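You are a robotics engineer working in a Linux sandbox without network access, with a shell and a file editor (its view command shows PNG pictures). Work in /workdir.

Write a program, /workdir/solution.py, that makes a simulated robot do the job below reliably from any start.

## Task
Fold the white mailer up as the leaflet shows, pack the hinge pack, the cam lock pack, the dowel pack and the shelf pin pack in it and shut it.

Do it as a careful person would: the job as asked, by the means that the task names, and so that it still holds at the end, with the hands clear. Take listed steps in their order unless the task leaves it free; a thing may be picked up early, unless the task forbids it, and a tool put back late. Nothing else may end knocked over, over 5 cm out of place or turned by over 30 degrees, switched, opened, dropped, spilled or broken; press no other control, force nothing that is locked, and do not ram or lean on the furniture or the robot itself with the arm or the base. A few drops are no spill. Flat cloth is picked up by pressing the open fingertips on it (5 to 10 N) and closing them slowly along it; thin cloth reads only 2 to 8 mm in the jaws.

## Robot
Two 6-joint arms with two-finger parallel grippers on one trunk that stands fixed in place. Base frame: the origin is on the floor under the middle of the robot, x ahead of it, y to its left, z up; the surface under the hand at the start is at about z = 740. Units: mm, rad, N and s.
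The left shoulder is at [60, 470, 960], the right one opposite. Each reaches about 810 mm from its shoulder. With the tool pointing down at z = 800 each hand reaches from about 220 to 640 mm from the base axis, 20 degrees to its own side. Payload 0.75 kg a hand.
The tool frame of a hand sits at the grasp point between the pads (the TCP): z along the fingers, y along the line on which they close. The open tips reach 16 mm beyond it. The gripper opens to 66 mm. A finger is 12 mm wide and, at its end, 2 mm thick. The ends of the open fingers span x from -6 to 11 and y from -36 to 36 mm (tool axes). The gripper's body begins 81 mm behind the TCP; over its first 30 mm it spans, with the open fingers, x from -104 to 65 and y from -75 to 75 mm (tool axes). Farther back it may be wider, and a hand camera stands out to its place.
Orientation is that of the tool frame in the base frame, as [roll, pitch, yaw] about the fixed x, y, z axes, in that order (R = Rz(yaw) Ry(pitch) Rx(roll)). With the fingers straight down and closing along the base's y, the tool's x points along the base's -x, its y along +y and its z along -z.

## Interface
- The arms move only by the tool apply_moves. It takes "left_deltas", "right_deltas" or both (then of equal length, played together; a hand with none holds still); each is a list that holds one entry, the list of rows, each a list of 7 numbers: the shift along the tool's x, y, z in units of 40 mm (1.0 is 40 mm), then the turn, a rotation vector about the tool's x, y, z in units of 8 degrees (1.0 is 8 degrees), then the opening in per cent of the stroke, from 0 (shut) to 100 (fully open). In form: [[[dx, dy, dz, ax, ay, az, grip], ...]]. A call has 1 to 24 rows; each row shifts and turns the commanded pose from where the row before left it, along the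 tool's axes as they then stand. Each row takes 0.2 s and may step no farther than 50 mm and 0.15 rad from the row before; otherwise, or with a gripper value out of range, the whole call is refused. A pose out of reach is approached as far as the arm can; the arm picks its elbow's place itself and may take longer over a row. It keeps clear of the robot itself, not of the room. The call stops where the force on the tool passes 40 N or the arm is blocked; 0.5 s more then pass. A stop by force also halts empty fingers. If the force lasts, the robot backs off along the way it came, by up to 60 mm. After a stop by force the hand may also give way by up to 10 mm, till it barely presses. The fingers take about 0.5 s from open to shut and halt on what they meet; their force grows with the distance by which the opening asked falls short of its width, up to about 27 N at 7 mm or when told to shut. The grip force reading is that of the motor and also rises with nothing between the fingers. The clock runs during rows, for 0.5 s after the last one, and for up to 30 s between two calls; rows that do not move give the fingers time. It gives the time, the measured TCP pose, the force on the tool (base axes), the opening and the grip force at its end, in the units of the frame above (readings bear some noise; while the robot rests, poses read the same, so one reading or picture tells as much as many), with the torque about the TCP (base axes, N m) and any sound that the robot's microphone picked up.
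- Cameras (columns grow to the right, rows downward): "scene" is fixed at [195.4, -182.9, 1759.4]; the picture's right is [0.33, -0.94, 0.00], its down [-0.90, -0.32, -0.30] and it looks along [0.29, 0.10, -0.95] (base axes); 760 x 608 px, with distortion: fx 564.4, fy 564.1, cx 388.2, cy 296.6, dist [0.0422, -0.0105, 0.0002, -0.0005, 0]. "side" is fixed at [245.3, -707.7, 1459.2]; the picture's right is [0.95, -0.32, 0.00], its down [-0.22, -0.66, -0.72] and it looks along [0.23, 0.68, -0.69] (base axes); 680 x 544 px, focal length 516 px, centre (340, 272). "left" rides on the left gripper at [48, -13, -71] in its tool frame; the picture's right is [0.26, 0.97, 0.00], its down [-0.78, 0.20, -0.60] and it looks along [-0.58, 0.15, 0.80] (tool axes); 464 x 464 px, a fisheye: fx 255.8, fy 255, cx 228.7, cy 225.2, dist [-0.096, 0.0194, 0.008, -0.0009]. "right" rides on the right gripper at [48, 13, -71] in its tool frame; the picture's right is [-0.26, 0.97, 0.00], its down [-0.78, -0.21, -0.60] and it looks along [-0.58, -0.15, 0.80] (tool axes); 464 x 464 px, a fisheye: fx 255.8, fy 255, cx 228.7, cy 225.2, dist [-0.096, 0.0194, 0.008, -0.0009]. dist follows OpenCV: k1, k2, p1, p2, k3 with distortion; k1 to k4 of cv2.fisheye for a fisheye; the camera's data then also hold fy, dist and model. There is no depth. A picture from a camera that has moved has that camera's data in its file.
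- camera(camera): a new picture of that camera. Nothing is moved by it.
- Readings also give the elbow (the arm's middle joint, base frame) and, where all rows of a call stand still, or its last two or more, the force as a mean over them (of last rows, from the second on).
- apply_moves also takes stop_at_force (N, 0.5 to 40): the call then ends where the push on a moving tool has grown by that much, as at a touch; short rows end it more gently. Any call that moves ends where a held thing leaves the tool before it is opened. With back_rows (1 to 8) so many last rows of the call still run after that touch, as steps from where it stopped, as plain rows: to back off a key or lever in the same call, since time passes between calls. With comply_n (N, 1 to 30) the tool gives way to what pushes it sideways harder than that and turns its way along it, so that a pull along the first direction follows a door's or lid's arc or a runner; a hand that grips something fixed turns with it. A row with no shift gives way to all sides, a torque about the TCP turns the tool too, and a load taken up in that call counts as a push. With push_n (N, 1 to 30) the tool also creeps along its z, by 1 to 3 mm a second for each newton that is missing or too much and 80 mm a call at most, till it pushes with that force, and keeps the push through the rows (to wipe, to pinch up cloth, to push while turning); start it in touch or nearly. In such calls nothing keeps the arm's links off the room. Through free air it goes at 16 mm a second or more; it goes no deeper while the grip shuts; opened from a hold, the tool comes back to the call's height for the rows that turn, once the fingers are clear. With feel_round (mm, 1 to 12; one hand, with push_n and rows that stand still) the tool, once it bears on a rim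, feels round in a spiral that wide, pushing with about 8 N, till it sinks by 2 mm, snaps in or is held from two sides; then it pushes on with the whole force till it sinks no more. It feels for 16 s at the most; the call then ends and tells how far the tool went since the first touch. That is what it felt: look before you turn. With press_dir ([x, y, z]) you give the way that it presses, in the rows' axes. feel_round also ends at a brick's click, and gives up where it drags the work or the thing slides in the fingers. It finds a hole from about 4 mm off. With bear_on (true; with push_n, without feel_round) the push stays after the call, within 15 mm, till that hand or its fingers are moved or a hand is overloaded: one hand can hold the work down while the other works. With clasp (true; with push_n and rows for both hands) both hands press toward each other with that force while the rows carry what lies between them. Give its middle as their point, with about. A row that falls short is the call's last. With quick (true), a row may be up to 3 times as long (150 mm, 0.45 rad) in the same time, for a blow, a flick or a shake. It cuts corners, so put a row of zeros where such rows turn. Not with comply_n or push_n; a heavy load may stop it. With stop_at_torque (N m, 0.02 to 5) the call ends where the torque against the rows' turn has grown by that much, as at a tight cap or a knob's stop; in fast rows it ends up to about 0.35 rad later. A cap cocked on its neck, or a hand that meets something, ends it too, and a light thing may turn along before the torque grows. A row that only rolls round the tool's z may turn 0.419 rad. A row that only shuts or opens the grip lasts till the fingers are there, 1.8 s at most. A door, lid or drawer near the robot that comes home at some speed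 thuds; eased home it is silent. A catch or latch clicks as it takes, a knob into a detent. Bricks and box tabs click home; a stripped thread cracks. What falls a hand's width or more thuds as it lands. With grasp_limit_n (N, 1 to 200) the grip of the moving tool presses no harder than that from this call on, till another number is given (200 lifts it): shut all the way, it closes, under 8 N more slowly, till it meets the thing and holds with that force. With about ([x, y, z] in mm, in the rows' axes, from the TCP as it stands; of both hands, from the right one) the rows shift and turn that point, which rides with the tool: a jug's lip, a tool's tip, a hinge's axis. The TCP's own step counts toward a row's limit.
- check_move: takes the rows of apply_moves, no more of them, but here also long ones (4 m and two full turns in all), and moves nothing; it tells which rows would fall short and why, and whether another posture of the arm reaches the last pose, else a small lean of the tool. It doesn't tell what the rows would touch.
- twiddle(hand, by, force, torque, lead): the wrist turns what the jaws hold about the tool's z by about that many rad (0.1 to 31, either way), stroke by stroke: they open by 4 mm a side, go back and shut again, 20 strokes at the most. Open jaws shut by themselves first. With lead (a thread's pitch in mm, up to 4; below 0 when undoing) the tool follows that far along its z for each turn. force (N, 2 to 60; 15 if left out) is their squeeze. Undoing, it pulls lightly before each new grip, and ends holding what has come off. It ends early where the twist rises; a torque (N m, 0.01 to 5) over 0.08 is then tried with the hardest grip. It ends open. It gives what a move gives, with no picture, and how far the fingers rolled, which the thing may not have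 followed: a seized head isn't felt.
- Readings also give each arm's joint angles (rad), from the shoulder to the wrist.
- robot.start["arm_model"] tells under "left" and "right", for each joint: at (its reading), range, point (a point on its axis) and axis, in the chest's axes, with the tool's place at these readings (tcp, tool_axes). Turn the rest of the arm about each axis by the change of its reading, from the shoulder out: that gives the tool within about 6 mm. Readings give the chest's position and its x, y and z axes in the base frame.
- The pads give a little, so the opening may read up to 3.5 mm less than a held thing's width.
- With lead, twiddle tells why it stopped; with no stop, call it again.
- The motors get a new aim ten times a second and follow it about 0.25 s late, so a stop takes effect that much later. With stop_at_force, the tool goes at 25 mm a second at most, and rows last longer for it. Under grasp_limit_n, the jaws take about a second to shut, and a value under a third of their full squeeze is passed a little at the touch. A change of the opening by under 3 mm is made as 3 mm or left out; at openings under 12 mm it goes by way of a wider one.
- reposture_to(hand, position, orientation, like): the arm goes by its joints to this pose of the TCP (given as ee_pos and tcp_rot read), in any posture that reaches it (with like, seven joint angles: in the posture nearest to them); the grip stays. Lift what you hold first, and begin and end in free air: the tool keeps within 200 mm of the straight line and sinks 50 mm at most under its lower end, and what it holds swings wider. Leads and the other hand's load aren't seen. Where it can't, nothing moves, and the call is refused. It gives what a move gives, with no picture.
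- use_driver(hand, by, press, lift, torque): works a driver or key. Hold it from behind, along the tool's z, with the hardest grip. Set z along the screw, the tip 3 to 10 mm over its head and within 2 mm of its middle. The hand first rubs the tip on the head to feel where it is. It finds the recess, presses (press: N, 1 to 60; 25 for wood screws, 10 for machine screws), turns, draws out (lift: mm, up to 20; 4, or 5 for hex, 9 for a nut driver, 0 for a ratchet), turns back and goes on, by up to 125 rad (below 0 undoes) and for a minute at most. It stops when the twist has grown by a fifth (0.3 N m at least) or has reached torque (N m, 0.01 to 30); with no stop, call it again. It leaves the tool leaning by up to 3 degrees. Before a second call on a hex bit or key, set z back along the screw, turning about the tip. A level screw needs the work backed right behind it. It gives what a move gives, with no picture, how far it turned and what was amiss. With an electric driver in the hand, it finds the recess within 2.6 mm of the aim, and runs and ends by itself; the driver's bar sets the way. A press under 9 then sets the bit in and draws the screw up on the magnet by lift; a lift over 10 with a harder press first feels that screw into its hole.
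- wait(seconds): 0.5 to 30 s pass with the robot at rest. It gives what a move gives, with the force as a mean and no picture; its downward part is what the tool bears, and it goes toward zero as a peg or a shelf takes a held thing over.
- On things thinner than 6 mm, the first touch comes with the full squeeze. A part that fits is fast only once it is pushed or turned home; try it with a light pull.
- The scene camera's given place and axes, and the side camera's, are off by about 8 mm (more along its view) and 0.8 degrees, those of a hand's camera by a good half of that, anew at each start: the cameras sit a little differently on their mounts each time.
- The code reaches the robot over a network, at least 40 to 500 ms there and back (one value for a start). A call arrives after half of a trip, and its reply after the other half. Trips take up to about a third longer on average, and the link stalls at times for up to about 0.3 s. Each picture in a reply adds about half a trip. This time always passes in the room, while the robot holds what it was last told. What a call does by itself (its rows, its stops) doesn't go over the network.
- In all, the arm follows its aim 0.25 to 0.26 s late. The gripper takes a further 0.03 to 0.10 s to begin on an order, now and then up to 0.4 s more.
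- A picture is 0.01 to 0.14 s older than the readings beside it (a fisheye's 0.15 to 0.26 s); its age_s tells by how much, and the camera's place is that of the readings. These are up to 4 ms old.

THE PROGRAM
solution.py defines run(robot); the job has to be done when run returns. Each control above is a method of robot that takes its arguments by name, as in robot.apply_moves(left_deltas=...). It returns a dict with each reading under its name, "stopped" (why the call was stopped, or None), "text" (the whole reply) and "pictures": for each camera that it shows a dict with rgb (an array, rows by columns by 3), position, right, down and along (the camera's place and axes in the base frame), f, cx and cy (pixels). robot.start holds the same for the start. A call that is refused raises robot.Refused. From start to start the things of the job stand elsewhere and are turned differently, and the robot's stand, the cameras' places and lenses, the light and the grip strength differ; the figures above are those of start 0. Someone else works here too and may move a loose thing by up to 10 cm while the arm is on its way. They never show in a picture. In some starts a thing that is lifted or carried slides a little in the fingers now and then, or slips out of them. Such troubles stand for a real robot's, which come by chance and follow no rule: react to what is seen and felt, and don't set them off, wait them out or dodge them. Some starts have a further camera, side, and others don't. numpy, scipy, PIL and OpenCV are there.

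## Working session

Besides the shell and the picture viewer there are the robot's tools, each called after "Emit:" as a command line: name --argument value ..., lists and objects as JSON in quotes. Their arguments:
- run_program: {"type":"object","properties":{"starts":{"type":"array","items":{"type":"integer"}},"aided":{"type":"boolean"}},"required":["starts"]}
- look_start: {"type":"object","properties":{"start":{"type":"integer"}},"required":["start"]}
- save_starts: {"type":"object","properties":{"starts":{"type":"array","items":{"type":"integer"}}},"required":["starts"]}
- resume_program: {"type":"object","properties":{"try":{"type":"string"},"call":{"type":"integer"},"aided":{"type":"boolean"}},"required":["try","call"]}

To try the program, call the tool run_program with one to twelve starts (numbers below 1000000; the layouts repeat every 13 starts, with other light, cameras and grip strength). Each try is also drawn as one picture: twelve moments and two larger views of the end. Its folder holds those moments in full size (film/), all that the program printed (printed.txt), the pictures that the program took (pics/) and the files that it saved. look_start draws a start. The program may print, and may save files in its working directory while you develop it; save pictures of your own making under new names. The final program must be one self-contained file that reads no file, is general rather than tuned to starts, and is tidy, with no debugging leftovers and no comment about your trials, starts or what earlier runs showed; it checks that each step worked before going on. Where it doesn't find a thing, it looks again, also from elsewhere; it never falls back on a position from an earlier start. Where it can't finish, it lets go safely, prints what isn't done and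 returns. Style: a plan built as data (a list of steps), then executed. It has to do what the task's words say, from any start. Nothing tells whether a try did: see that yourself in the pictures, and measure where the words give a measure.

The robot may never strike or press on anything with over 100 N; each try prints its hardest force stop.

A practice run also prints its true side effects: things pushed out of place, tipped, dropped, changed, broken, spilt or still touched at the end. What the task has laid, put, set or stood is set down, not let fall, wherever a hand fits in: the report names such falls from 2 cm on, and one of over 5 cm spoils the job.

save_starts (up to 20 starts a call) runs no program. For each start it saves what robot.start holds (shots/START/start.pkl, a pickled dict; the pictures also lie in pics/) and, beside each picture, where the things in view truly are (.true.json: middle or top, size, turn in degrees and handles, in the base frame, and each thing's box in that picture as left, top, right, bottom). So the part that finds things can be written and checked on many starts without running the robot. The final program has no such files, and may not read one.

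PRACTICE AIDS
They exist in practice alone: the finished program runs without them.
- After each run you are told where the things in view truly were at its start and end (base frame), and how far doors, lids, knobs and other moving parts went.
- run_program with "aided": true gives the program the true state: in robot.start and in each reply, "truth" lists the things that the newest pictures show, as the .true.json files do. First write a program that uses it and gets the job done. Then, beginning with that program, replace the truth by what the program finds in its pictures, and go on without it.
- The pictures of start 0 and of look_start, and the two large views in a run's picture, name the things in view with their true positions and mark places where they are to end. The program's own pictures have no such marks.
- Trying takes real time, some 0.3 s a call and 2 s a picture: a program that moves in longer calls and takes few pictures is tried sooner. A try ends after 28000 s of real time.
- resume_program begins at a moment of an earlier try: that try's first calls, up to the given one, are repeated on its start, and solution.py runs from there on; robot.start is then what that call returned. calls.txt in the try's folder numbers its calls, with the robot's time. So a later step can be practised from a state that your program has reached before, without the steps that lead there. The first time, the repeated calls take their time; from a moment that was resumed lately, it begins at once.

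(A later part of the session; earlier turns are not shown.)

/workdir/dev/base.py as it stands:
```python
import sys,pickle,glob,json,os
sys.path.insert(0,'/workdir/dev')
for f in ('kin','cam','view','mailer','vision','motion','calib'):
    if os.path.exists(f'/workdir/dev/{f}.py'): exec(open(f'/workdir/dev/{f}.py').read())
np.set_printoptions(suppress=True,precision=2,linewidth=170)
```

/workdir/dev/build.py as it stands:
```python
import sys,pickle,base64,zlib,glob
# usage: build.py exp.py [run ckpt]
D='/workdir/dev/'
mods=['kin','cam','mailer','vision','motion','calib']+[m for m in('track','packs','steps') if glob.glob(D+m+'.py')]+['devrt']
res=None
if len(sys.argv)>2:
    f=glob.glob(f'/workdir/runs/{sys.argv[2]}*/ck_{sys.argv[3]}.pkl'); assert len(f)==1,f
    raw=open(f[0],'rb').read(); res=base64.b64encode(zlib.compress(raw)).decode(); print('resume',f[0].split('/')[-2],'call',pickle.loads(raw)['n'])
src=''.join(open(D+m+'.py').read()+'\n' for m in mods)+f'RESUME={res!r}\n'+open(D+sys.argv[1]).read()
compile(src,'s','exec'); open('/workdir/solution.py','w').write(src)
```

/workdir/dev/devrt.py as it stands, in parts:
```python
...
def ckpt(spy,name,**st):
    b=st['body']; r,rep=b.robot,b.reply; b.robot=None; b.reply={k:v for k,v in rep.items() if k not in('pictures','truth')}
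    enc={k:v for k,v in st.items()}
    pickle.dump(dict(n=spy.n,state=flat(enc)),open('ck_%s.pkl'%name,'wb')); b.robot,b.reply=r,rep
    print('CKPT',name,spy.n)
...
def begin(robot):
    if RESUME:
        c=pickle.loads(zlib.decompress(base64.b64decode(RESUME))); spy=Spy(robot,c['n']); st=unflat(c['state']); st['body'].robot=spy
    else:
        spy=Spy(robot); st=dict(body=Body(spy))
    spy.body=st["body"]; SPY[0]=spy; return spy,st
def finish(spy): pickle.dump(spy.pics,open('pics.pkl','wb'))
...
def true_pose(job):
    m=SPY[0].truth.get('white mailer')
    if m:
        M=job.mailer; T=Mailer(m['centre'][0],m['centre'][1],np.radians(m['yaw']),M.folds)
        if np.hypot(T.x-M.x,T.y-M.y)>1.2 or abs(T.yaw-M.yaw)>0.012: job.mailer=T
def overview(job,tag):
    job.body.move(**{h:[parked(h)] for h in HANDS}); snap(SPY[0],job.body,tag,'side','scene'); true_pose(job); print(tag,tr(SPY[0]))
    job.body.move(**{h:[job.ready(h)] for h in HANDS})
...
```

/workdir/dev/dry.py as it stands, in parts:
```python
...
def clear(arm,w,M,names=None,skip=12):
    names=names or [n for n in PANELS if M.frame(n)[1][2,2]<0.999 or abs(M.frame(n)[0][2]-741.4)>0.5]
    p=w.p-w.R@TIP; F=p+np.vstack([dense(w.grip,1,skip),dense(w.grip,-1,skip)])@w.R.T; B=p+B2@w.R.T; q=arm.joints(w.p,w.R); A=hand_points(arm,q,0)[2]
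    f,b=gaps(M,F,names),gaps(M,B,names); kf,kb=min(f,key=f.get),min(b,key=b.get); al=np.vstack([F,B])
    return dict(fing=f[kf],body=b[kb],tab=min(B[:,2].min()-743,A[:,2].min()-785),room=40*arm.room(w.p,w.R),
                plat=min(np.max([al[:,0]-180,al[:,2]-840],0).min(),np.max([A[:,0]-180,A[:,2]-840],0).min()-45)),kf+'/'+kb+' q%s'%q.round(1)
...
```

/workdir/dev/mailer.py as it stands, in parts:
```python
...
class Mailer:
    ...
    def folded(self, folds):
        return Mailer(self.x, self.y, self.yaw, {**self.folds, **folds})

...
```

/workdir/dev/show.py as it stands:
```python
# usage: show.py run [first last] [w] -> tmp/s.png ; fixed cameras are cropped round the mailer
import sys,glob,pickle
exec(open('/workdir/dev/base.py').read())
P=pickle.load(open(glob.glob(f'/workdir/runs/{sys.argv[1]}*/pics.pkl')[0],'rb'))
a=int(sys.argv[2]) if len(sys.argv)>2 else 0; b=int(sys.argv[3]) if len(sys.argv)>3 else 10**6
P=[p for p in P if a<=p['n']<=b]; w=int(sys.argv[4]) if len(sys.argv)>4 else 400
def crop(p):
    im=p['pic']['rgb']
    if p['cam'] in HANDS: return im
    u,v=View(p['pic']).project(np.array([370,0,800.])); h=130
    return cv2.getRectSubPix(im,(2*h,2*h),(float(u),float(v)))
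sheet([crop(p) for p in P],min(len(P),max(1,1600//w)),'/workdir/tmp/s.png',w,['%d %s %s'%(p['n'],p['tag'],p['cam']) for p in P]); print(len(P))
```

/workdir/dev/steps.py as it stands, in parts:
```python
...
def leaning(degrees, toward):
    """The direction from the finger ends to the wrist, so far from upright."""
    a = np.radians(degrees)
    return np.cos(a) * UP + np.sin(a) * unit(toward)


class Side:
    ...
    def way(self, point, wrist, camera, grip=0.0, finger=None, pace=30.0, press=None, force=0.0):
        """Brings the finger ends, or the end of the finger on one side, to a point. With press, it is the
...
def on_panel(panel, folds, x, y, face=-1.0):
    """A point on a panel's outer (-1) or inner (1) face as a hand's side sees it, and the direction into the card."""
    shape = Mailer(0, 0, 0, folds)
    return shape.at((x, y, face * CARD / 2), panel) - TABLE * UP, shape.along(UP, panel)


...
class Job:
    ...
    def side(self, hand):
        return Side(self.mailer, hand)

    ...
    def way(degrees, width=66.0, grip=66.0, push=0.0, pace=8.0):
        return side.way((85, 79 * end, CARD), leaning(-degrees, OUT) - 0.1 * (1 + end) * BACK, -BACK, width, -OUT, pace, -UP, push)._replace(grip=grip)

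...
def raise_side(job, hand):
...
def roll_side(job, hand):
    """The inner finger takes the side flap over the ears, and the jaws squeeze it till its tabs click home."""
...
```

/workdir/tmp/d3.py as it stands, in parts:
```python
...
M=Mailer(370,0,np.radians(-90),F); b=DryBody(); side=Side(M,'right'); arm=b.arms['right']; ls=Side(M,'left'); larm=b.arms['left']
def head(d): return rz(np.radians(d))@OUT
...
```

Emit:
resume_program --try "038_start0" --call 115 --aided true

```text
start 0: the program ran to its end; ended at 696 s after 59 calls; force stops 0; side effects: none; picture: runs/039_start0/film.png
truly, at the start (base frame, mm): white mailer middle [339.0, -84.0, 741.0], turned -121.0 degrees; hinge pack middle [683.0, 164.0, 751.0], turned 13.0 degrees; white mailer inside top [342.0, -86.0, 743.0], turned -121.0 degrees; cam lock pack middle [479.0, 331.0, 749.0], turned 121.0 degrees; dowel pack middle [385.0, -405.0, 749.0], turned -13.0 degrees; shelf pin pack middle [567.0, -364.0, 748.0], turned 8.0 degrees; white mailer left front ear middle [329.0, 62.0, 741.0], turned to -0.0 degrees (shut 90.0, open 0.0); white mailer left outer wall middle [406.0, 25.0, 741.0], turned to -0.0 degrees (shut 90.0, open 0.0); white mailer left wall top middle [423.0, 53.0, 741.0], turned to 0.0 degrees (shut 90.0, open 0.0); white mailer left inner wall middle [440.0, 81.0, 741.0], turned to 0.0 degrees (shut 90.0, open 0.0); white mailer front wall middle [266.0, -39.0, 741.0], turned to 0.0 degrees (shut 90.0, open 0.0); white mailer right back ear middle [348.0, -231.0, 741.0], turned to 0.0 degrees (shut 90.0, open 0.0); white mailer left back ear middle [474.0, -26.0, 741.0], turned to 0.0 degrees (shut 90.0, open 0.0); white mailer right outer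 wall middle [272.0, -193.0, 741.0], turned to -0.0 degrees (shut 90.0, open 0.0); white mailer right lid wing middle [428.0, -266.0, 741.0], turned to 0.0 degrees (shut 90.0, open 0.0); white mailer back wall middle [412.0, -129.0, 741.0], turned to -0.0 degrees (shut 90.0, open 0.0)
truly, at the end (base frame, mm): white mailer middle [374.0, 1.0, 741.0], turned -88.0 degrees; hinge pack middle [683.0, 164.0, 751.0], turned 13.0 degrees; white mailer inside top [378.0, 1.0, 743.0], turned -88.0 degrees; cam lock pack middle [479.0, 331.0, 749.0], turned 121.0 degrees; dowel pack middle [385.0, -405.0, 749.0], turned -13.0 degrees; shelf pin pack middle [567.0, -364.0, 748.0], turned 8.0 degrees; white mailer left inner wall middle [368.0, 194.0, 742.0], turned to 0.7 degrees (shut 90.0, open 0.0); white mailer right lid wing middle [439.0, -105.0, 856.0], turned to 1.1 degrees (shut 90.0, open 0.0); white mailer left lid wing middle [433.0, 112.0, 856.0], turned to 0.0 degrees (shut 90.0, open 0.0); white mailer right inner wall middle [380.0, -192.0, 742.0], turned to 0.0 degrees (shut 90.0, open 0.0); white mailer left wall top middle [369.0, 162.0, 742.0], turned to -0.8 degrees (shut 90.0, open 0.0); white mailer right wall top middle [379.0, -159.0, 742.0], turned to 0.1 degrees (shut 90.0, open 0.0); white mailer left front ear middle [331.0, 108.0, 772.0], turned to 58.5 degrees (shut 90.0, open 0.0); white mailer right front ear middle [338.0, -108.0, 772.0], turned to 57.3 degrees (shut 90.0, open 0.0); white mailer right back ear middle [421.0, -111.0, 771.0], turned to 40.6 degrees (shut 90.0, open 0.0); white mailer left back ear middle [409.0, 111.0, 772.0], turned to 57.6 degrees (shut 90.0, open 0.0)
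truly, parts that move: white mailer left front ear turns from 90 (shut) to 0 (open) degrees: -0 at the start, -34.9 to 102.7 on the way, 58.5 at the end; white mailer left outer wall turns from 90 (shut) to 0 (open) degrees: -0 at the start, -0.1 to 0.4 on the way, 0.3 at the end; white mailer left wall top turns from 90 (shut) to 0 (open) degrees: 0 at the start, -0.8 to 0.3 on the way, -0.8 at the end; white mailer left inner wall turns from 90 (shut) to 0 (open) degrees: 0 at the start, 0 to 0.9 on the way, 0.7 at the end; white mailer front wall turns from 90 (shut) to 0 (open) degrees: 0 at the start, 0 to 143.2 on the way, 82.4 at the end; white mailer right back ear turns from 90 (shut) to 0 (open) degrees: 0 at the start, -1.1 to 72.3 on the way, 40.6 at the end; white mailer left back ear turns from 90 (shut) to 0 (open) degrees: 0 at the start, -8 to 101.1 on the way, 57.6 at the end; white mailer right outer wall turns from 90 (shut) to 0 (open) degrees: -0 at the start, -0 to 0.5 on the way, 0 at the end
 o2  M[371.0, -2.0, 750.0] -90.0 t9 bw=80 fw=85 lbe=-1 lfe=-13 lwt=-1 lid=9 rfe=-7
144 lower | l [-249.5  -28.6  152.7] e[0.5 1.4 2.7] F[ 2.8  3.3 -0.8] o0  M[372.0, -1.0, 741.0] -89.0 t0 lbe=-1 lfe=-13 liw=1 lwt=-1 rfe=-7
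sq M[372.0, -1.0, 741.0] -89.0 t0 lfe=-13 liw=1 lwt=-1 rfe=-7 rlw=1
CKPT sq 148
150 hold | r [26.3 -9.   2.4] e[ 1.3 -1.  -1.5] F[ 0.9 -1.4 23.6] o0  M[372.0, -1.0, 741.0] -89.0 t0 bw=79 fw=84 lfe=-13 lid=8 rbe=-1 rfe=-7 rlw=1
151 ear in | l [-90.5  22.   33.5] e[0.4 0.9 2.6] F[-3.7 -3.6  1.7] o0  M[372.0, -1.0, 741.0] -89.0 t0 bw=81 fw=84 lbe=99 lfe=-13 liw=1 lwt=-1 rfe=-7
153 ear back | l [-180.3   30.3   75.3] e[-0.1  1.1  1.3] F[ 1.7  3.5 -3.9] o0  M[372.0, -1.0, 741.0] -89.0 t0 bw=80 fw=84 lbe=58 liw=1 lwt=-1 rbe=-1 rfe=-7
154 ear in | l [-92.2 -20.1  30.9] e[ 0.3 -0.3  1.2] F[-4.2 -2.2  2.5] o0  M[372.0, -1.0, 741.0] -89.0 t0 bw=80 fw=82 lbe=58 lfe=101 liw=1 lwt=-1 rfe=-7
156 ear back | l [-179.9  -41.4   74.3] e[-0.4  1.2  0.9] F[ 2.1  2.4 -3.5] o0  M[373.0, -1.0, 741.0] -89.0 t0 bw=80 fw=82 lbe=58 lfe=59 liw=1 lwt=-1 rbe=-1 rfe=-7
157 away | l [-249.9  -27.2  153.5] e[0.1 2.8 3.5] F[-1.3  0.  -2.1] o0  M[373.0, -1.0, 741.0] -89.0 t0 bw=80 fw=82 lbe=58 lfe=59 lid=8 rbe=-1 rfe=-7 rlw=1
159 let go | r [250.8 -29.5 149.7] e[ 0.8  0.5 -0.3] F[ 2.8 -4.   0.1] o0  M[373.0, -1.0, 741.0] -89.0 t0 lfe=59 liw=1 lwt=-1 rbe=-1 rfe=-7 rlw=1
161 hold | l [-24.8  -7.5   2.7] e[ 0.2  0.5 -1.2] F[ 3.5  1.8 20.2] o0  M[373.0, -1.0, 741.0] -89.0 t0 bw=80 fw=82 lbe=58 lfe=59 lwt=-1 lid=8 rfe=-7
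162 ear in | r [107.6  38.4  33.5] e[16.7 17.4  2.6] F[12.3 -2.3  3.9] o0  M[373.0, 0.0, 741.0] -89.0 t0 bw=86 fw=82 lbe=58 lfe=58 rbe=71 rfe=-7 rlw=1
164 ear back | r [181.5  29.4  73.1] e[ 1.4  0.1 -0.9] F[-1.5  3.  -2.9] o0  M[374.0, 1.0, 741.0] -88.0 t0 bw=83 fw=82 lbe=58 lfe=58 rbe=41 rlw=1
165 ear in | r [ 91.2 -20.8  31.7] e[-1.3 -1.   2. ] F[ 5.6 -2.   2.4] o0  M[374.0, 1.0, 741.0] -88.0 t0 bw=83 fw=83 lbe=58 lfe=58 rbe=41 rfe=99
167 ear back | r [179.9 -43.   73.2] e[ 0.4 -0.5 -0.2] F[-2.1  2.1 -3.6] o0  M[374.0, 1.0, 741.0] -88.0 t0 bw=83 fw=82 lbe=58 lfe=58 lid=9 rfe=57
168 away | r [249.4 -28.6 151.5] e[-0.6  1.4  1.5] F[ 0.   0.9 -1.9] o0  M[374.0, 1.0, 741.0] -88.0 t0 bw=83 fw=82 lbe=58 lfe=58 lwt=-1 lid=9 rbe=41 rfe=57
170 let go | l [-250.2  -29.4  149.7] e[-0.2  0.6 -0.3] F[-1.7 -3.2 -0.2] o0  M[374.0, 1.0, 741.0] -88.0 t0 lbe=58 lfe=58 liw=1 lwt=-1 rfe=57 rlw=1
ears M[374.0, 1.0, 741.0] -88.0 t0 lfe=58 liw=1 lwt=-1 rfe=57 rlw=1
CKPT ears 174
```

```bash
cd /workdir; head -19 runs/039_start0/printed.txt | cut -c1-200; python3 dev/show.py 039 0 999 400
```

```text
117 around | l [-24.7 -60.4  35.6] e[-0.7 -1.3 -1.7] F[0.8 0.8 1.9] o44  M[351.0, -7.0, 742.0] -104.0 t0 fw=85 lfe=-13 rfe=-7
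119 lift | l [-25.  -21.7 160.4] e[-1.  -1.1 -0.1] F[-7.3 -8.6 -1.7] o2  M[370.0, -10.0, 845.0] -104.0 t23 bw=1 fw=85 lfe=-13 rfe=-7
120 under | r [ 48.3 233.7  30.9] e[2.3 3.1 1.8] F[ 5. -6.  2.] o60  M[371.0, -9.0, 846.0] -103.0 t23 bw=1 fw=85 lfe=-13 lid=1 rbe=1 rfe=-7 rlw=1
123 lower | l [-25.8 -57.7  97. ] e[-1.8  1.4 -0.3] F[-0.3 -0.8 -3.1] o40  M[353.0, -3.0, 743.0] -103.0 t1 bw=1 fw=85 lfe=-13 lid=1 rbe=1 rfe=-7 rlw=1
126 hold | l [ -3.  -13.5   1.9] e[-3.   1.5 -2. ] F[ 2.4  3.9 24.8] o0  M[353.0, -3.0, 741.0] -103.0 t0 bw=2 fw=85 lfe=-13 lid=2 rfe=-7 rlw=1
127 back up | r [ 47.4 197.2 124.2] e[-0.5 -3.6 -6. ] F[-4.5  6.8 -6.8] o60  M[353.0, -3.0, 741.0] -103.0 t0 bw=30 fw=85 lfe=-13 lid=11 rfe=-7 rlw=1
128 back up | r [ 52.4 127.3 185.9] e[-0.4 -4.8 -5.7] F[-3.7  6.6 -5. ] o60  M[353.0, -3.0, 741.0] -103.0 t0 bw=62 fw=85 lfe=-13 lid=10 rfe=-7 rlw=1
129 back up | r [ 53.   48.3 198.7] e[ 0.1 -5.8 -2.4] F[-3.2  5.  -2.2] o60  M[353.0, -3.0, 741.0] -103.0 t0 bw=89 fw=85 lfe=-13 lid=10 rfe=-7 rlw=1
130 back ease | r [ 49.4 200.5 133.2] e[ 0.5 -0.4  2.1] F[ 3.1 -5.7  1. ] o60  M[353.0, -3.0, 741.0] -103.0 t0 bw=38 fw=85 lfe=-13 lid=1 rfe=-7 rlw=1
132 let go | l [-250.1  -30.3  149.7] e[-0.1 -0.3 -0.3] F[-0.3 -4.9 -0.3] o0  M[353.0, -3.0, 741.0] -103.0 t0 bw=38 lfe=-13 lid=1 rbe=1 rlw=1
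134 hold | l [-180.2    4.4    4. ] e[-2.2 -0.6 -1. ] F[ 1.1  1.6 23.7] o60  M[353.0, -3.0, 742.0] -103.0 t0 lfe=-13 lid=1 rbe=1 rlw=1
136 back over | r [ 47.5 -82.2 107.6] e[ 2.3  0.7 -1.2] F[-0.5  2.5  3.1] o60  M[352.0, -2.0, 742.0] -103.0 t0 lbe=-4 lfe=-13 liw=1 lwt=-1 lid=20 rfe=-7 rlw=1
138 back ease | r [249.2 -29.5 151.9] e[-0.8  0.5  1.9] F[-2.6  2.3  0. ] o0  M[352.0, -2.0, 742.0] -103.0 t0 bw=83 lbe=-1 lfe=-13 liw=1 lwt=-1 rlw=1
139 let go | l [-251.7  -27.5  153.2] e[-1.7  2.5  3.2] F[-0.1  0.3 -2.4] o0  M[352.0, -2.0, 742.0] -103.0 t0 lbe=-1 lfe=-13 liw=1 lwt=-1 rfe=-7 rlw=1
CKPT back 139
141 around | l [-25.6 -59.1  36.5] e[-1.6  0.  -0.8] F[0.4 1.9 1.6] o44  M[352.0, -2.0, 742.0] -103.0 t0 bw=83 fw=85 lbe=-1 lfe=-13 lwt=-1 lid=9 rfe=-7
142 lift | l [-24.6 -52.6  53. ] e[-0.6  0.2 -0.1] F[-5.7 -3.5  0.9] o2  M[371.0, -2.0, 750.0] -90.0 t9 bw=80 fw=85 lbe=-1 lfe=-13 lwt=-1 lid=9 rfe=-7
144 lower | l [-249.5  -28.6  152.7] e[0.5 1.4 2.7] F[ 2.8  3.3 -0.8] o0  M[372.0, -1.0, 741.0] -89.0 t0 lbe=-1 lfe=-13 liw=1 lwt=-1 rfe=-7
sq M[372.0, -1.0, 741.0] -89.0 t0 lfe=-13 liw=1 lwt=-1 rfe=-7 rlw=1
5
```

View /workdir/tmp/s.png

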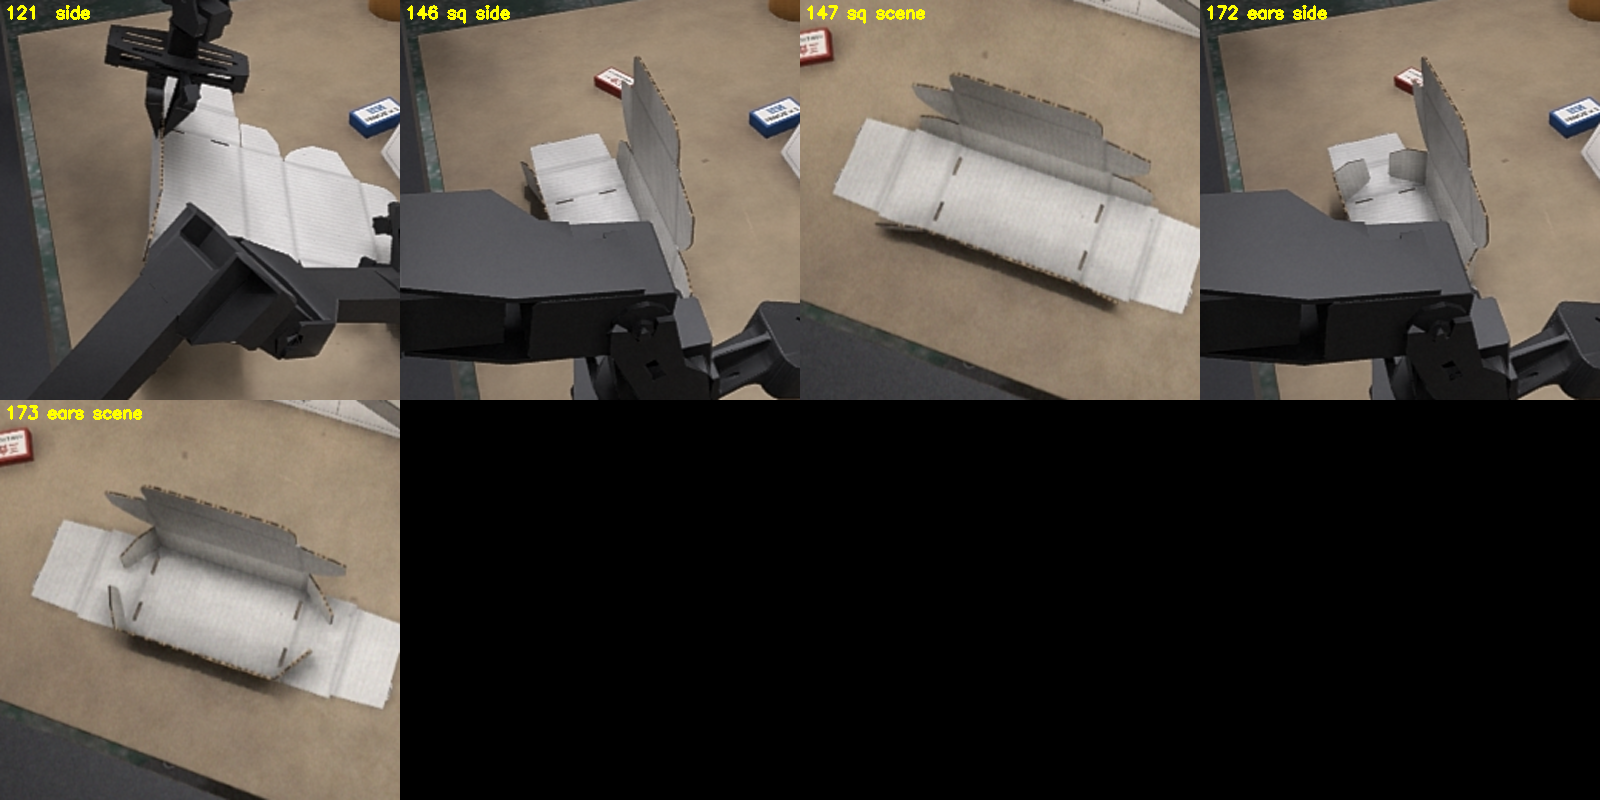

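```bash
cd /workdir/dev; cat > exp23.py <<'EOF'
def run(robot):
    spy,st=begin(robot); b=st['body']; job=Job(b,st['M'].folded({'back':81,'front':82}))
    try:
        raise_side(job,'left'); true_pose(job); ckpt(spy,'lside',body=b,M=job.mailer)
        roll_side(job,'left')
        overview(job,'lroll'); ckpt(spy,'lroll',body=b,M=job.mailer)
    finally: finish(spy)
EOF
python3 build.py exp23.py 039 ears
```

```text
resume 039_start0 call 174
```

Emit:
resume_program --try "039_start0" --call 174 --aided true

```text
start 0: the program ran to its end; ended at 807 s after 38 calls; force stops 0; side effects: none; picture: runs/040_start0/film.png
truly, at the start (base frame, mm): white mailer middle [339.0, -84.0, 741.0], turned -121.0 degrees; hinge pack middle [683.0, 164.0, 751.0], turned 13.0 degrees; white mailer inside top [342.0, -86.0, 743.0], turned -121.0 degrees; cam lock pack middle [479.0, 331.0, 749.0], turned 121.0 degrees; dowel pack middle [385.0, -405.0, 749.0], turned -13.0 degrees; shelf pin pack middle [567.0, -364.0, 748.0], turned 8.0 degrees; white mailer left front ear middle [329.0, 62.0, 741.0], turned to -0.0 degrees (shut 90.0, open 0.0); white mailer left outer wall middle [406.0, 25.0, 741.0], turned to -0.0 degrees (shut 90.0, open 0.0); white mailer left wall top middle [423.0, 53.0, 741.0], turned to 0.0 degrees (shut 90.0, open 0.0); white mailer left inner wall middle [440.0, 81.0, 741.0], turned to 0.0 degrees (shut 90.0, open 0.0); white mailer front wall middle [266.0, -39.0, 741.0], turned to 0.0 degrees (shut 90.0, open 0.0); white mailer right back ear middle [348.0, -231.0, 741.0], turned to 0.0 degrees (shut 90.0, open 0.0); white mailer left back ear middle [474.0, -26.0, 741.0], turned to 0.0 degrees (shut 90.0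, open 0.0); white mailer right outer wall middle [272.0, -193.0, 741.0], turned to -0.0 degrees (shut 90.0, open 0.0); white mailer right lid wing middle [428.0, -266.0, 741.0], turned to 0.0 degrees (shut 90.0, open 0.0); white mailer back wall middle [412.0, -129.0, 741.0], turned to -0.0 degrees (shut 90.0, open 0.0)
truly, at the end (base frame, mm): white mailer middle [364.0, -17.0, 741.0], turned -85.0 degrees; hinge pack middle [683.0, 164.0, 751.0], turned 13.0 degrees; white mailer inside top [368.0, -17.0, 743.0], turned -85.0 degrees; cam lock pack middle [479.0, 331.0, 749.0], turned 121.0 degrees; dowel pack middle [385.0, -405.0, 749.0], turned -13.0 degrees; shelf pin pack middle [567.0, -364.0, 748.0], turned 8.0 degrees; white mailer left inner wall middle [354.0, 106.0, 812.0], turned to 62.6 degrees (shut 90.0, open 0.0); white mailer left wall top middle [353.0, 124.0, 787.0], turned to 22.0 degrees (shut 90.0, open 0.0); white mailer right inner wall middle [379.0, -209.0, 744.0], turned to 1.2 degrees (shut 90.0, open 0.0); white mailer right wall top middle [377.0, -177.0, 742.0], turned to 1.1 degrees (shut 90.0, open 0.0); white mailer right front ear middle [326.0, -129.0, 775.0], turned to 56.9 degrees (shut 90.0, open 0.0); white mailer left outer wall middle [355.0, 102.0, 763.0], turned to 45.5 degrees (shut 90.0, open 0.0); white mailer right lid wing middle [467.0, -118.0, 849.0], turned to 1.0 degrees (shut 90.0, open 0.0); white mailer left front ear middle [312.0, 83.0, 776.0], turned to 68.2 degrees (shut 90.0, open 0.0); white mailer left lid wing middle [450.0, 99.0, 849.0], turned to 0.0 degrees (shut 90.0, open 0.0); white mailer right back ear middle [426.0, -126.0, 774.0], turned to 40.2 degrees (shut 90.0, open 0.0)
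truly, parts that move: white mailer left front ear turns from 90 (shut) to 0 (open) degrees: -0 at the start, -12.9 to 102.7 on the way, 68.2 at the end; white mailer left outer wall turns from 90 (shut) to 0 (open) degrees: -0 at the start, -0.1 to 92.6 on the way, 45.5 at the end; white mailer left wall top turns from 90 (shut) to 0 (open) degrees: 0 at the start, -0.8 to 51.2 on the way, 22 at the end; white mailer left inner wall turns from 90 (shut) to 0 (open) degrees: 0 at the start, 0 to 108.2 on the way, 62.6 at the end; white mailer front wall turns from 90 (shut) to 0 (open) degrees: 0 at the start, 0 to 86.1 on the way, 69.9 at the end; white mailer right back ear turns from 90 (shut) to 0 (open) degrees: 0 at the start, -1.1 to 72.3 on the way, 40.2 at the end; white mailer left back ear turns from 90 (shut) to 0 (open) degrees: 0 at the start, -8 to 101.1 on the way, 65.5 at the end; white mailer right outer wall turns from 90 (shut) to 0 (open) degrees: -0 at the start, -0 to 0.7 on the way, 0.7 at the end
liw=1 low=43 lid=8 rbe=40 rfe=57
190 let go | r [251.3 -29.4 149.9] e[ 1.3  0.6 -0.1] F[ 2.  -2.8  0.1] o0  M[376.0, -2.0, 741.0] -89.0 t0 lfe=66 liw=1 low=43 lwt=1 rbe=40 rfe=57 rlw=1
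CKPT lside 190
192 hold | r [43.8 -9.6  1.8] e[ 1.8 -1.6 -2. ] F[ 1.2 -1.6 21.2] o0  M[376.0, -2.0, 741.0] -89.0 t0 bw=66 fw=70 lfe=66 liw=1 lid=8 rbe=40 rfe=57
194 behind | l [-233.    -8.    38.1] e[-2.5 -0.  -1.8] F[0.9 1.  2.1] o66  M[376.0, -2.0, 741.0] -89.0 t0 bw=66 fw=70 lfe=66 liw=1 low=43 lwt=1 rbe=40 rfe=57
195 roll | l [-117.4  -10.2   99.6] e[ 3.3 -2.2 -0.7] F[-6.  -2.5  0.2] o66  M[376.0, -2.0, 741.0] -89.0 t0 bw=65 fw=69 lbe=90 lfe=90 liw=9 low=90 lwt=9 rbe=40 rfe=57
196 roll | l [-98.5  -9.4  91.7] e[ 2.9 -1.4 -0.5] F[-5.1 -2.4  2.4] o66  M[376.0, -2.0, 741.0] -89.0 t0 bw=65 fw=69 lbe=97 lfe=97 liw=15 low=93 lwt=20 rbe=40 rfe=57
197 roll | l [-88.7  -9.1  74.3] e[-1.4 -1.1 -2.4] F[-4.9 -2.8  3.2] o66  M[376.0, -2.0, 741.0] -89.0 t0 bw=65 fw=69 lbe=94 lfe=93 liw=17 low=89 lwt=47 rbe=40 rfe=57
198 roll | l [-86.1  -8.9  48.5] e[-5.2 -0.9 -4.6] F[-3.4 -1.4  4.4] o66  M[376.0, -2.0, 741.0] -89.0 t0 bw=65 fw=69 lbe=89 lfe=88 liw=53 low=86 lwt=51 rbe=40 rfe=57
200 let go | r [251.7 -29.2 150. ] e[ 1.7  0.8 -0. ] F[ 1.3 -4.3  0. ] o0  M[376.0, -2.0, 741.0] -89.0 t0 bw=66 fw=70 lbe=89 lfe=88 liw=55 low=86 lwt=50 lid=8
201 roll | l [-87.4  -8.4  33.6] e[-4.  -0.4 -1.7] F[-2.6 -3.6  8.7] o62  M[376.0, -1.0, 741.0] -89.0 t0 bw=66 fw=70 lbe=88 lfe=89 liw=85 low=88 lwt=39 lid=8
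202 roll | l [-86.7  -6.3  30.1] e[1.3 1.7 5.7] F[-1.  -3.8 12.9] o47  M[376.0, 7.0, 741.0] -89.0 t0 bw=66 fw=70 lbe=89 lfe=89 liw=99 low=89 lwt=30 lid=8
203 roll | l [-87.6  -5.8  31.6] e[ 5.   2.2 12.5] F[-2.7 -5.  17.4] o42  M[376.0, 8.0, 741.0] -89.0 t0 bw=66 fw=70 lbe=89 lfe=89 liw=107 low=89 lwt=25 lid=8
205 squeeze | l [-86.1  -4.6  32.2] e[ 8.9  3.4 16.2] F[-8.5 -6.8 17.7] o42  M[377.0, 7.0, 741.0] -90.0 t0 bw=66 fw=70 lbe=89 lfe=89 liw=108 low=89 lwt=23 lid=8
207 open | l [-86.3  -4.3  32.2] e[ 8.7  3.7 16.2] F[-8.8 -6.4 18.7] o42  M[377.0, 7.0, 741.0] -90.0 t0 bw=66 fw=70 lbe=89 lfe=89 liw=108 low=89 lwt=23 lid=8
   [208] ['stopped in row 10 (left hand): the held thing left the tool; the commanded pose is now the measured one']
208 up | l [-157.9  -21.4  123.9] e[0. 0. 0.] F[-1.4 -1.1 -0.4] o0  M[364.0, -17.0, 741.0] -85.0 t0 lbe=66 lfe=68 liw=63 low=46 lwt=22 rfe=57 riw=1 rlw=1 rwt=1
lroll M[364.0, -17.0, 741.0] -85.0 t0 liw=63 lwt=22 rbe=40 rfe=57 riw=1 rlw=1 row=1 rwt=1
CKPT lroll 212
```

```bash
cd /workdir; head -12 runs/040_start0/printed.txt | cut -c1-200; python3 dev/show.py 040 0 999 400
```

```text
176 around | r [ 23.4 -59.7  38.8] e[-0.6 -0.6  1.5] F[-1.5  1.1  2.3] o44  M[374.0, 1.0, 741.0] -88.0 t0 bw=83 fw=82 lbe=58 lfe=58 lid=9 rbe=41 rfe=57 rlw=1
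177 lift | r [ 25.  -40.5  75.9] e[ 1.  -1.1  1.3] F[ 5.9 -5.9  0.7] o2  M[377.0, 1.0, 762.0] -88.0 t20 bw=77 fw=85 lfe=58 liw=1 lid=8 rbe=41 rfe=57 rlw=1
178 under | l [-185.7   -9.6   28.7] e[-2.1  0.4 -1.4] F[-1.8 -2.8  3.1] o60  M[377.0, 1.0, 762.0] -88.0 t21 bw=77 fw=85 lbe=58 lfe=58 liw=1 lwt=-1 rbe=40 rfe=57
180 lower | r [251.5 -27.9 150.6] e[1.5 2.1 0.6] F[-2.   4.4 -0.4] o0  M[376.0, -1.0, 742.0] -89.0 t0 lbe=58 lfe=58 liw=2 low=4 lwt=2 rfe=57 rlw=1
182 hold | r [ 1.4 -9.1  2.6] e[ 1.4 -1.1 -1.3] F[ 0.3 -1.  20.2] o0  M[376.0, -2.0, 741.0] -89.0 t0 bw=76 fw=85 lbe=58 lfe=58 liw=2 low=5 lwt=2 rbe=40 rfe=57
183 side up | l [-169.5   -7.3   81.3] e[1.2 2.7 5. ] F[-0.7 -1.  -4.8] o60  M[376.0, -2.0, 741.0] -89.0 t0 bw=76 fw=78 lbe=58 lfe=61 liw=6 low=26 lwt=8 rfe=57
184 side up | l [-132.    -8.2  118.3] e[2.  1.8 4.3] F[-2.6 -0.7 -4.9] o60  M[376.0, -2.0, 741.0] -89.0 t0 bw=66 fw=69 lbe=71 lfe=73 liw=8 low=54 lwt=9 rfe=57
185 side up | l [-107.1  -10.   128.9] e[2.5 0.  4.4] F[-2.5  0.4 -3.2] o60  M[376.0, -2.0, 741.0] -89.0 t0 bw=66 fw=69 lbe=79 lfe=80 liw=8 low=68 lwt=9 rfe=57
186 side up | l [-77.7 -10.6 130.4] e[ 2.  -0.6  2.1] F[-3.8 -3.6  1.7] o60  M[376.0, -2.0, 741.0] -89.0 t0 bw=66 fw=69 lbe=87 lfe=87 liw=8 low=85 lwt=9 rfe=57
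188 side ease | l [-250.2  -29.3  152.9] e[-0.2  0.7  2.9] F[2.8 4.3 0. ] o0  M[376.0, -2.0, 741.0] -89.0 t0 bw=66 fw=70 lbe=63 lfe=66 liw=1 low=43 lid=8 rbe=40 rfe=57
190 let go | r [251.3 -29.4 149.9] e[ 1.3  0.6 -0.1] F[ 2.  -2.8  0.1] o0  M[376.0, -2.0, 741.0] -89.0 t0 lfe=66 liw=1 low=43 lwt=1 rbe=40 rfe=57 rlw=1
CKPT lside 190
4
```

View /workdir/tmp/s.png

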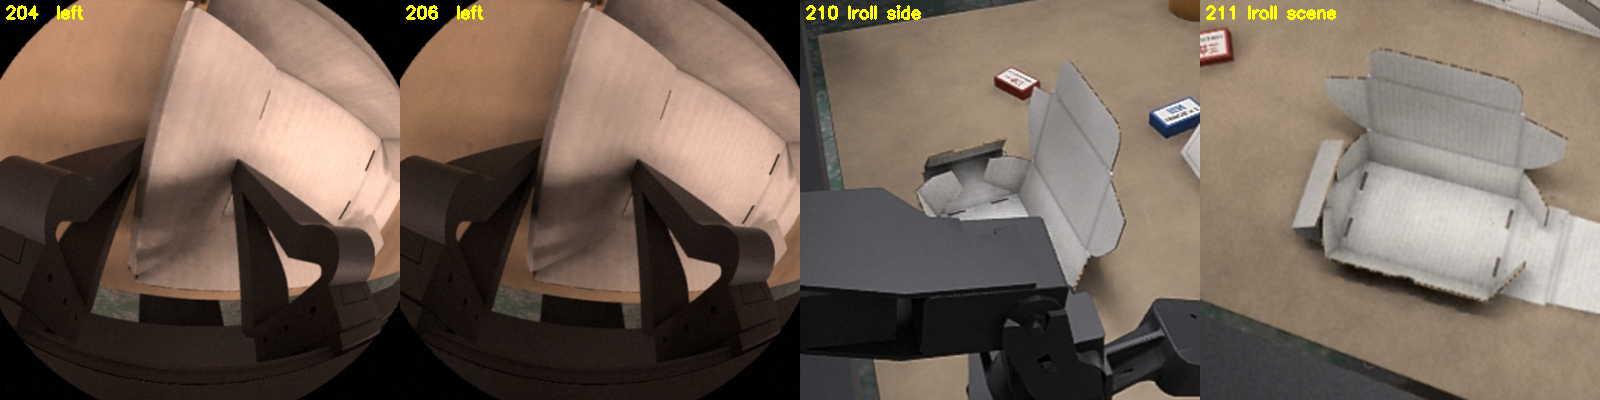

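```bash
cd /workdir/dev; cat > ../tmp/d4.py <<'EOF'
__name__='x'; exec(open('/workdir/tmp/d3.py').read())
import itertools
name='right back ear'
for angle,z,bw in ((-24,24,80),(10,24,84),(45,24,87),(75,24,87),(100,22,84),(132,15,80)):
  res=[]
  for lean,h,cam in itertools.product((46,50,54),(0,-8,-15,-22),(225,240,255,270)):
        S=M.folded({name:angle,'back':bw,'lid':9}); point,normal=on_panel(name,S.folds,95+40,56.6+z)
        names=['right wing','lid','back','front','right front ear']
        wrist=leaning(lean,head(h)); w=side.way(point,wrist,head(cam),press=normal)
        d,s=clear(arm,w,S,names); res.append((min(d['fing']+8,d['body'],d['tab']+3,d['room']*1.7,d['plat']),lean,h,cam))
  res.sort(key=lambda r:-r[0]); print(angle,[(round(r[0]),)+r[1:] for r in res[:9]])
EOF
time python3 ../tmp/d4.py
```

```text
-24 [(20, 50, 0, 225), (20, 50, -8, 225), (19, 50, 0, 240), (17, 46, -8, 225), (17, 46, 0, 240), (16, 54, -15, 255), (16, 54, 0, 270), (15, 50, 0, 270), (15, 50, -15, 225)]
10 [(24, 50, 0, 225), (24, 46, 0, 225), (22, 50, 0, 270), (22, 50, -15, 255), (22, 50, -22, 255), (22, 50, -8, 255), (22, 50, -8, 270), (22, 50, -22, 240), (22, 50, -8, 225)]
45 [(22, 50, -22, 225), (22, 50, -22, 240), (21, 54, 0, 270), (21, 54, -15, 255), (21, 50, -22, 255), (20, 50, -15, 240), (20, 54, -22, 255), (20, 54, -8, 270), (20, 50, -22, 270)]
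75 [(19, 54, -15, 270), (19, 46, -22, 270), (17, 54, -22, 225), (17, 50, -15, 270), (17, 50, -22, 270), (17, 54, -15, 225), (17, 54, -15, 240), (15, 50, -22, 225), (15, 54, -22, 240)]
100 [(16, 54, -8, 270), (15, 50, -8, 270), (13, 46, -8, 270), (12, 46, -15, 270), (11, 50, -15, 255), (10, 46, -15, 255), (9, 50, -15, 270), (9, 46, -22, 255), (9, 54, -22, 225)]
132 [(9, 54, -8, 270), (8, 54, -15, 270), (7, 46, 0, 270), (7, 50, 0, 270), (7, 54, 0, 270), (7, 54, -8, 255), (6, 50, -15, 255), (6, 54, -15, 255), (5, 50, -8, 255)]
real	0m1.791s
user	0m1.882s
sys	0m0.036s
```

```bash
cd /workdir; ls; ls dev tmp | head -120; wc -l dev/*.py
```

```text
dev
pics
runs
shots
solution.py
start0
tmp
dev:
base.py
build.py
calib.py
cam.py
devrt.py
dry.py
exp1.py
exp10.py
exp11.py
exp12.py
exp13.py
exp14.py
exp15.py
exp16.py
exp17.py
exp18.py
exp19.py
exp2.py
exp20.py
exp21.py
exp22.py
exp23.py
exp3.py
exp4.py
exp5.py
exp6.py
exp7.py
exp8.py
exp9.py
fit0.py
kin.py
mailer.py
mot0.py
motion.py
show.py
steps.py
view.py
vision.py

tmp:
a.png
b.png
blank.png
cal4.pkl
cal9.pkl
d1.py
d2.py
d3.py
d4.py
hand.py
kp.py
lay.py
leaf.png
o1.py
o2.py
o3.py
s.png
sag.py
sag2.py
steps_old1.py
steps_old2.py
t1.py
t2.py
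t3.py
t4.py
t5.py
t6.py
    5 dev/base.py
   10 dev/build.py
  112 dev/calib.py
   50 dev/cam.py
   72 dev/devrt.py
   98 dev/dry.py
   21 dev/exp1.py
    6 dev/exp10.py
   19 dev/exp11.py
   27 dev/exp12.py
   22 dev/exp13.py
    8 dev/exp14.py
   27 dev/exp15.py
   24 dev/exp16.py
    6 dev/exp17.py
    7 dev/exp18.py
   18 dev/exp19.py
   18 dev/exp2.py
    6 dev/exp20.py
    6 dev/exp21.py
    8 dev/exp22.py
    7 dev/exp23.py
   19 dev/exp3.py
   23 dev/exp4.py
   24 dev/exp5.py
   22 dev/exp6.py
   27 dev/exp7.py
   10 dev/exp8.py
   10 dev/exp9.py
   60 dev/fit0.py
  101 dev/kin.py
   88 dev/mailer.py
   31 dev/mot0.py
  174 dev/motion.py
   12 dev/show.py
  326 dev/steps.py
   11 dev/view.py
  132 dev/vision.py
 1647 total
```

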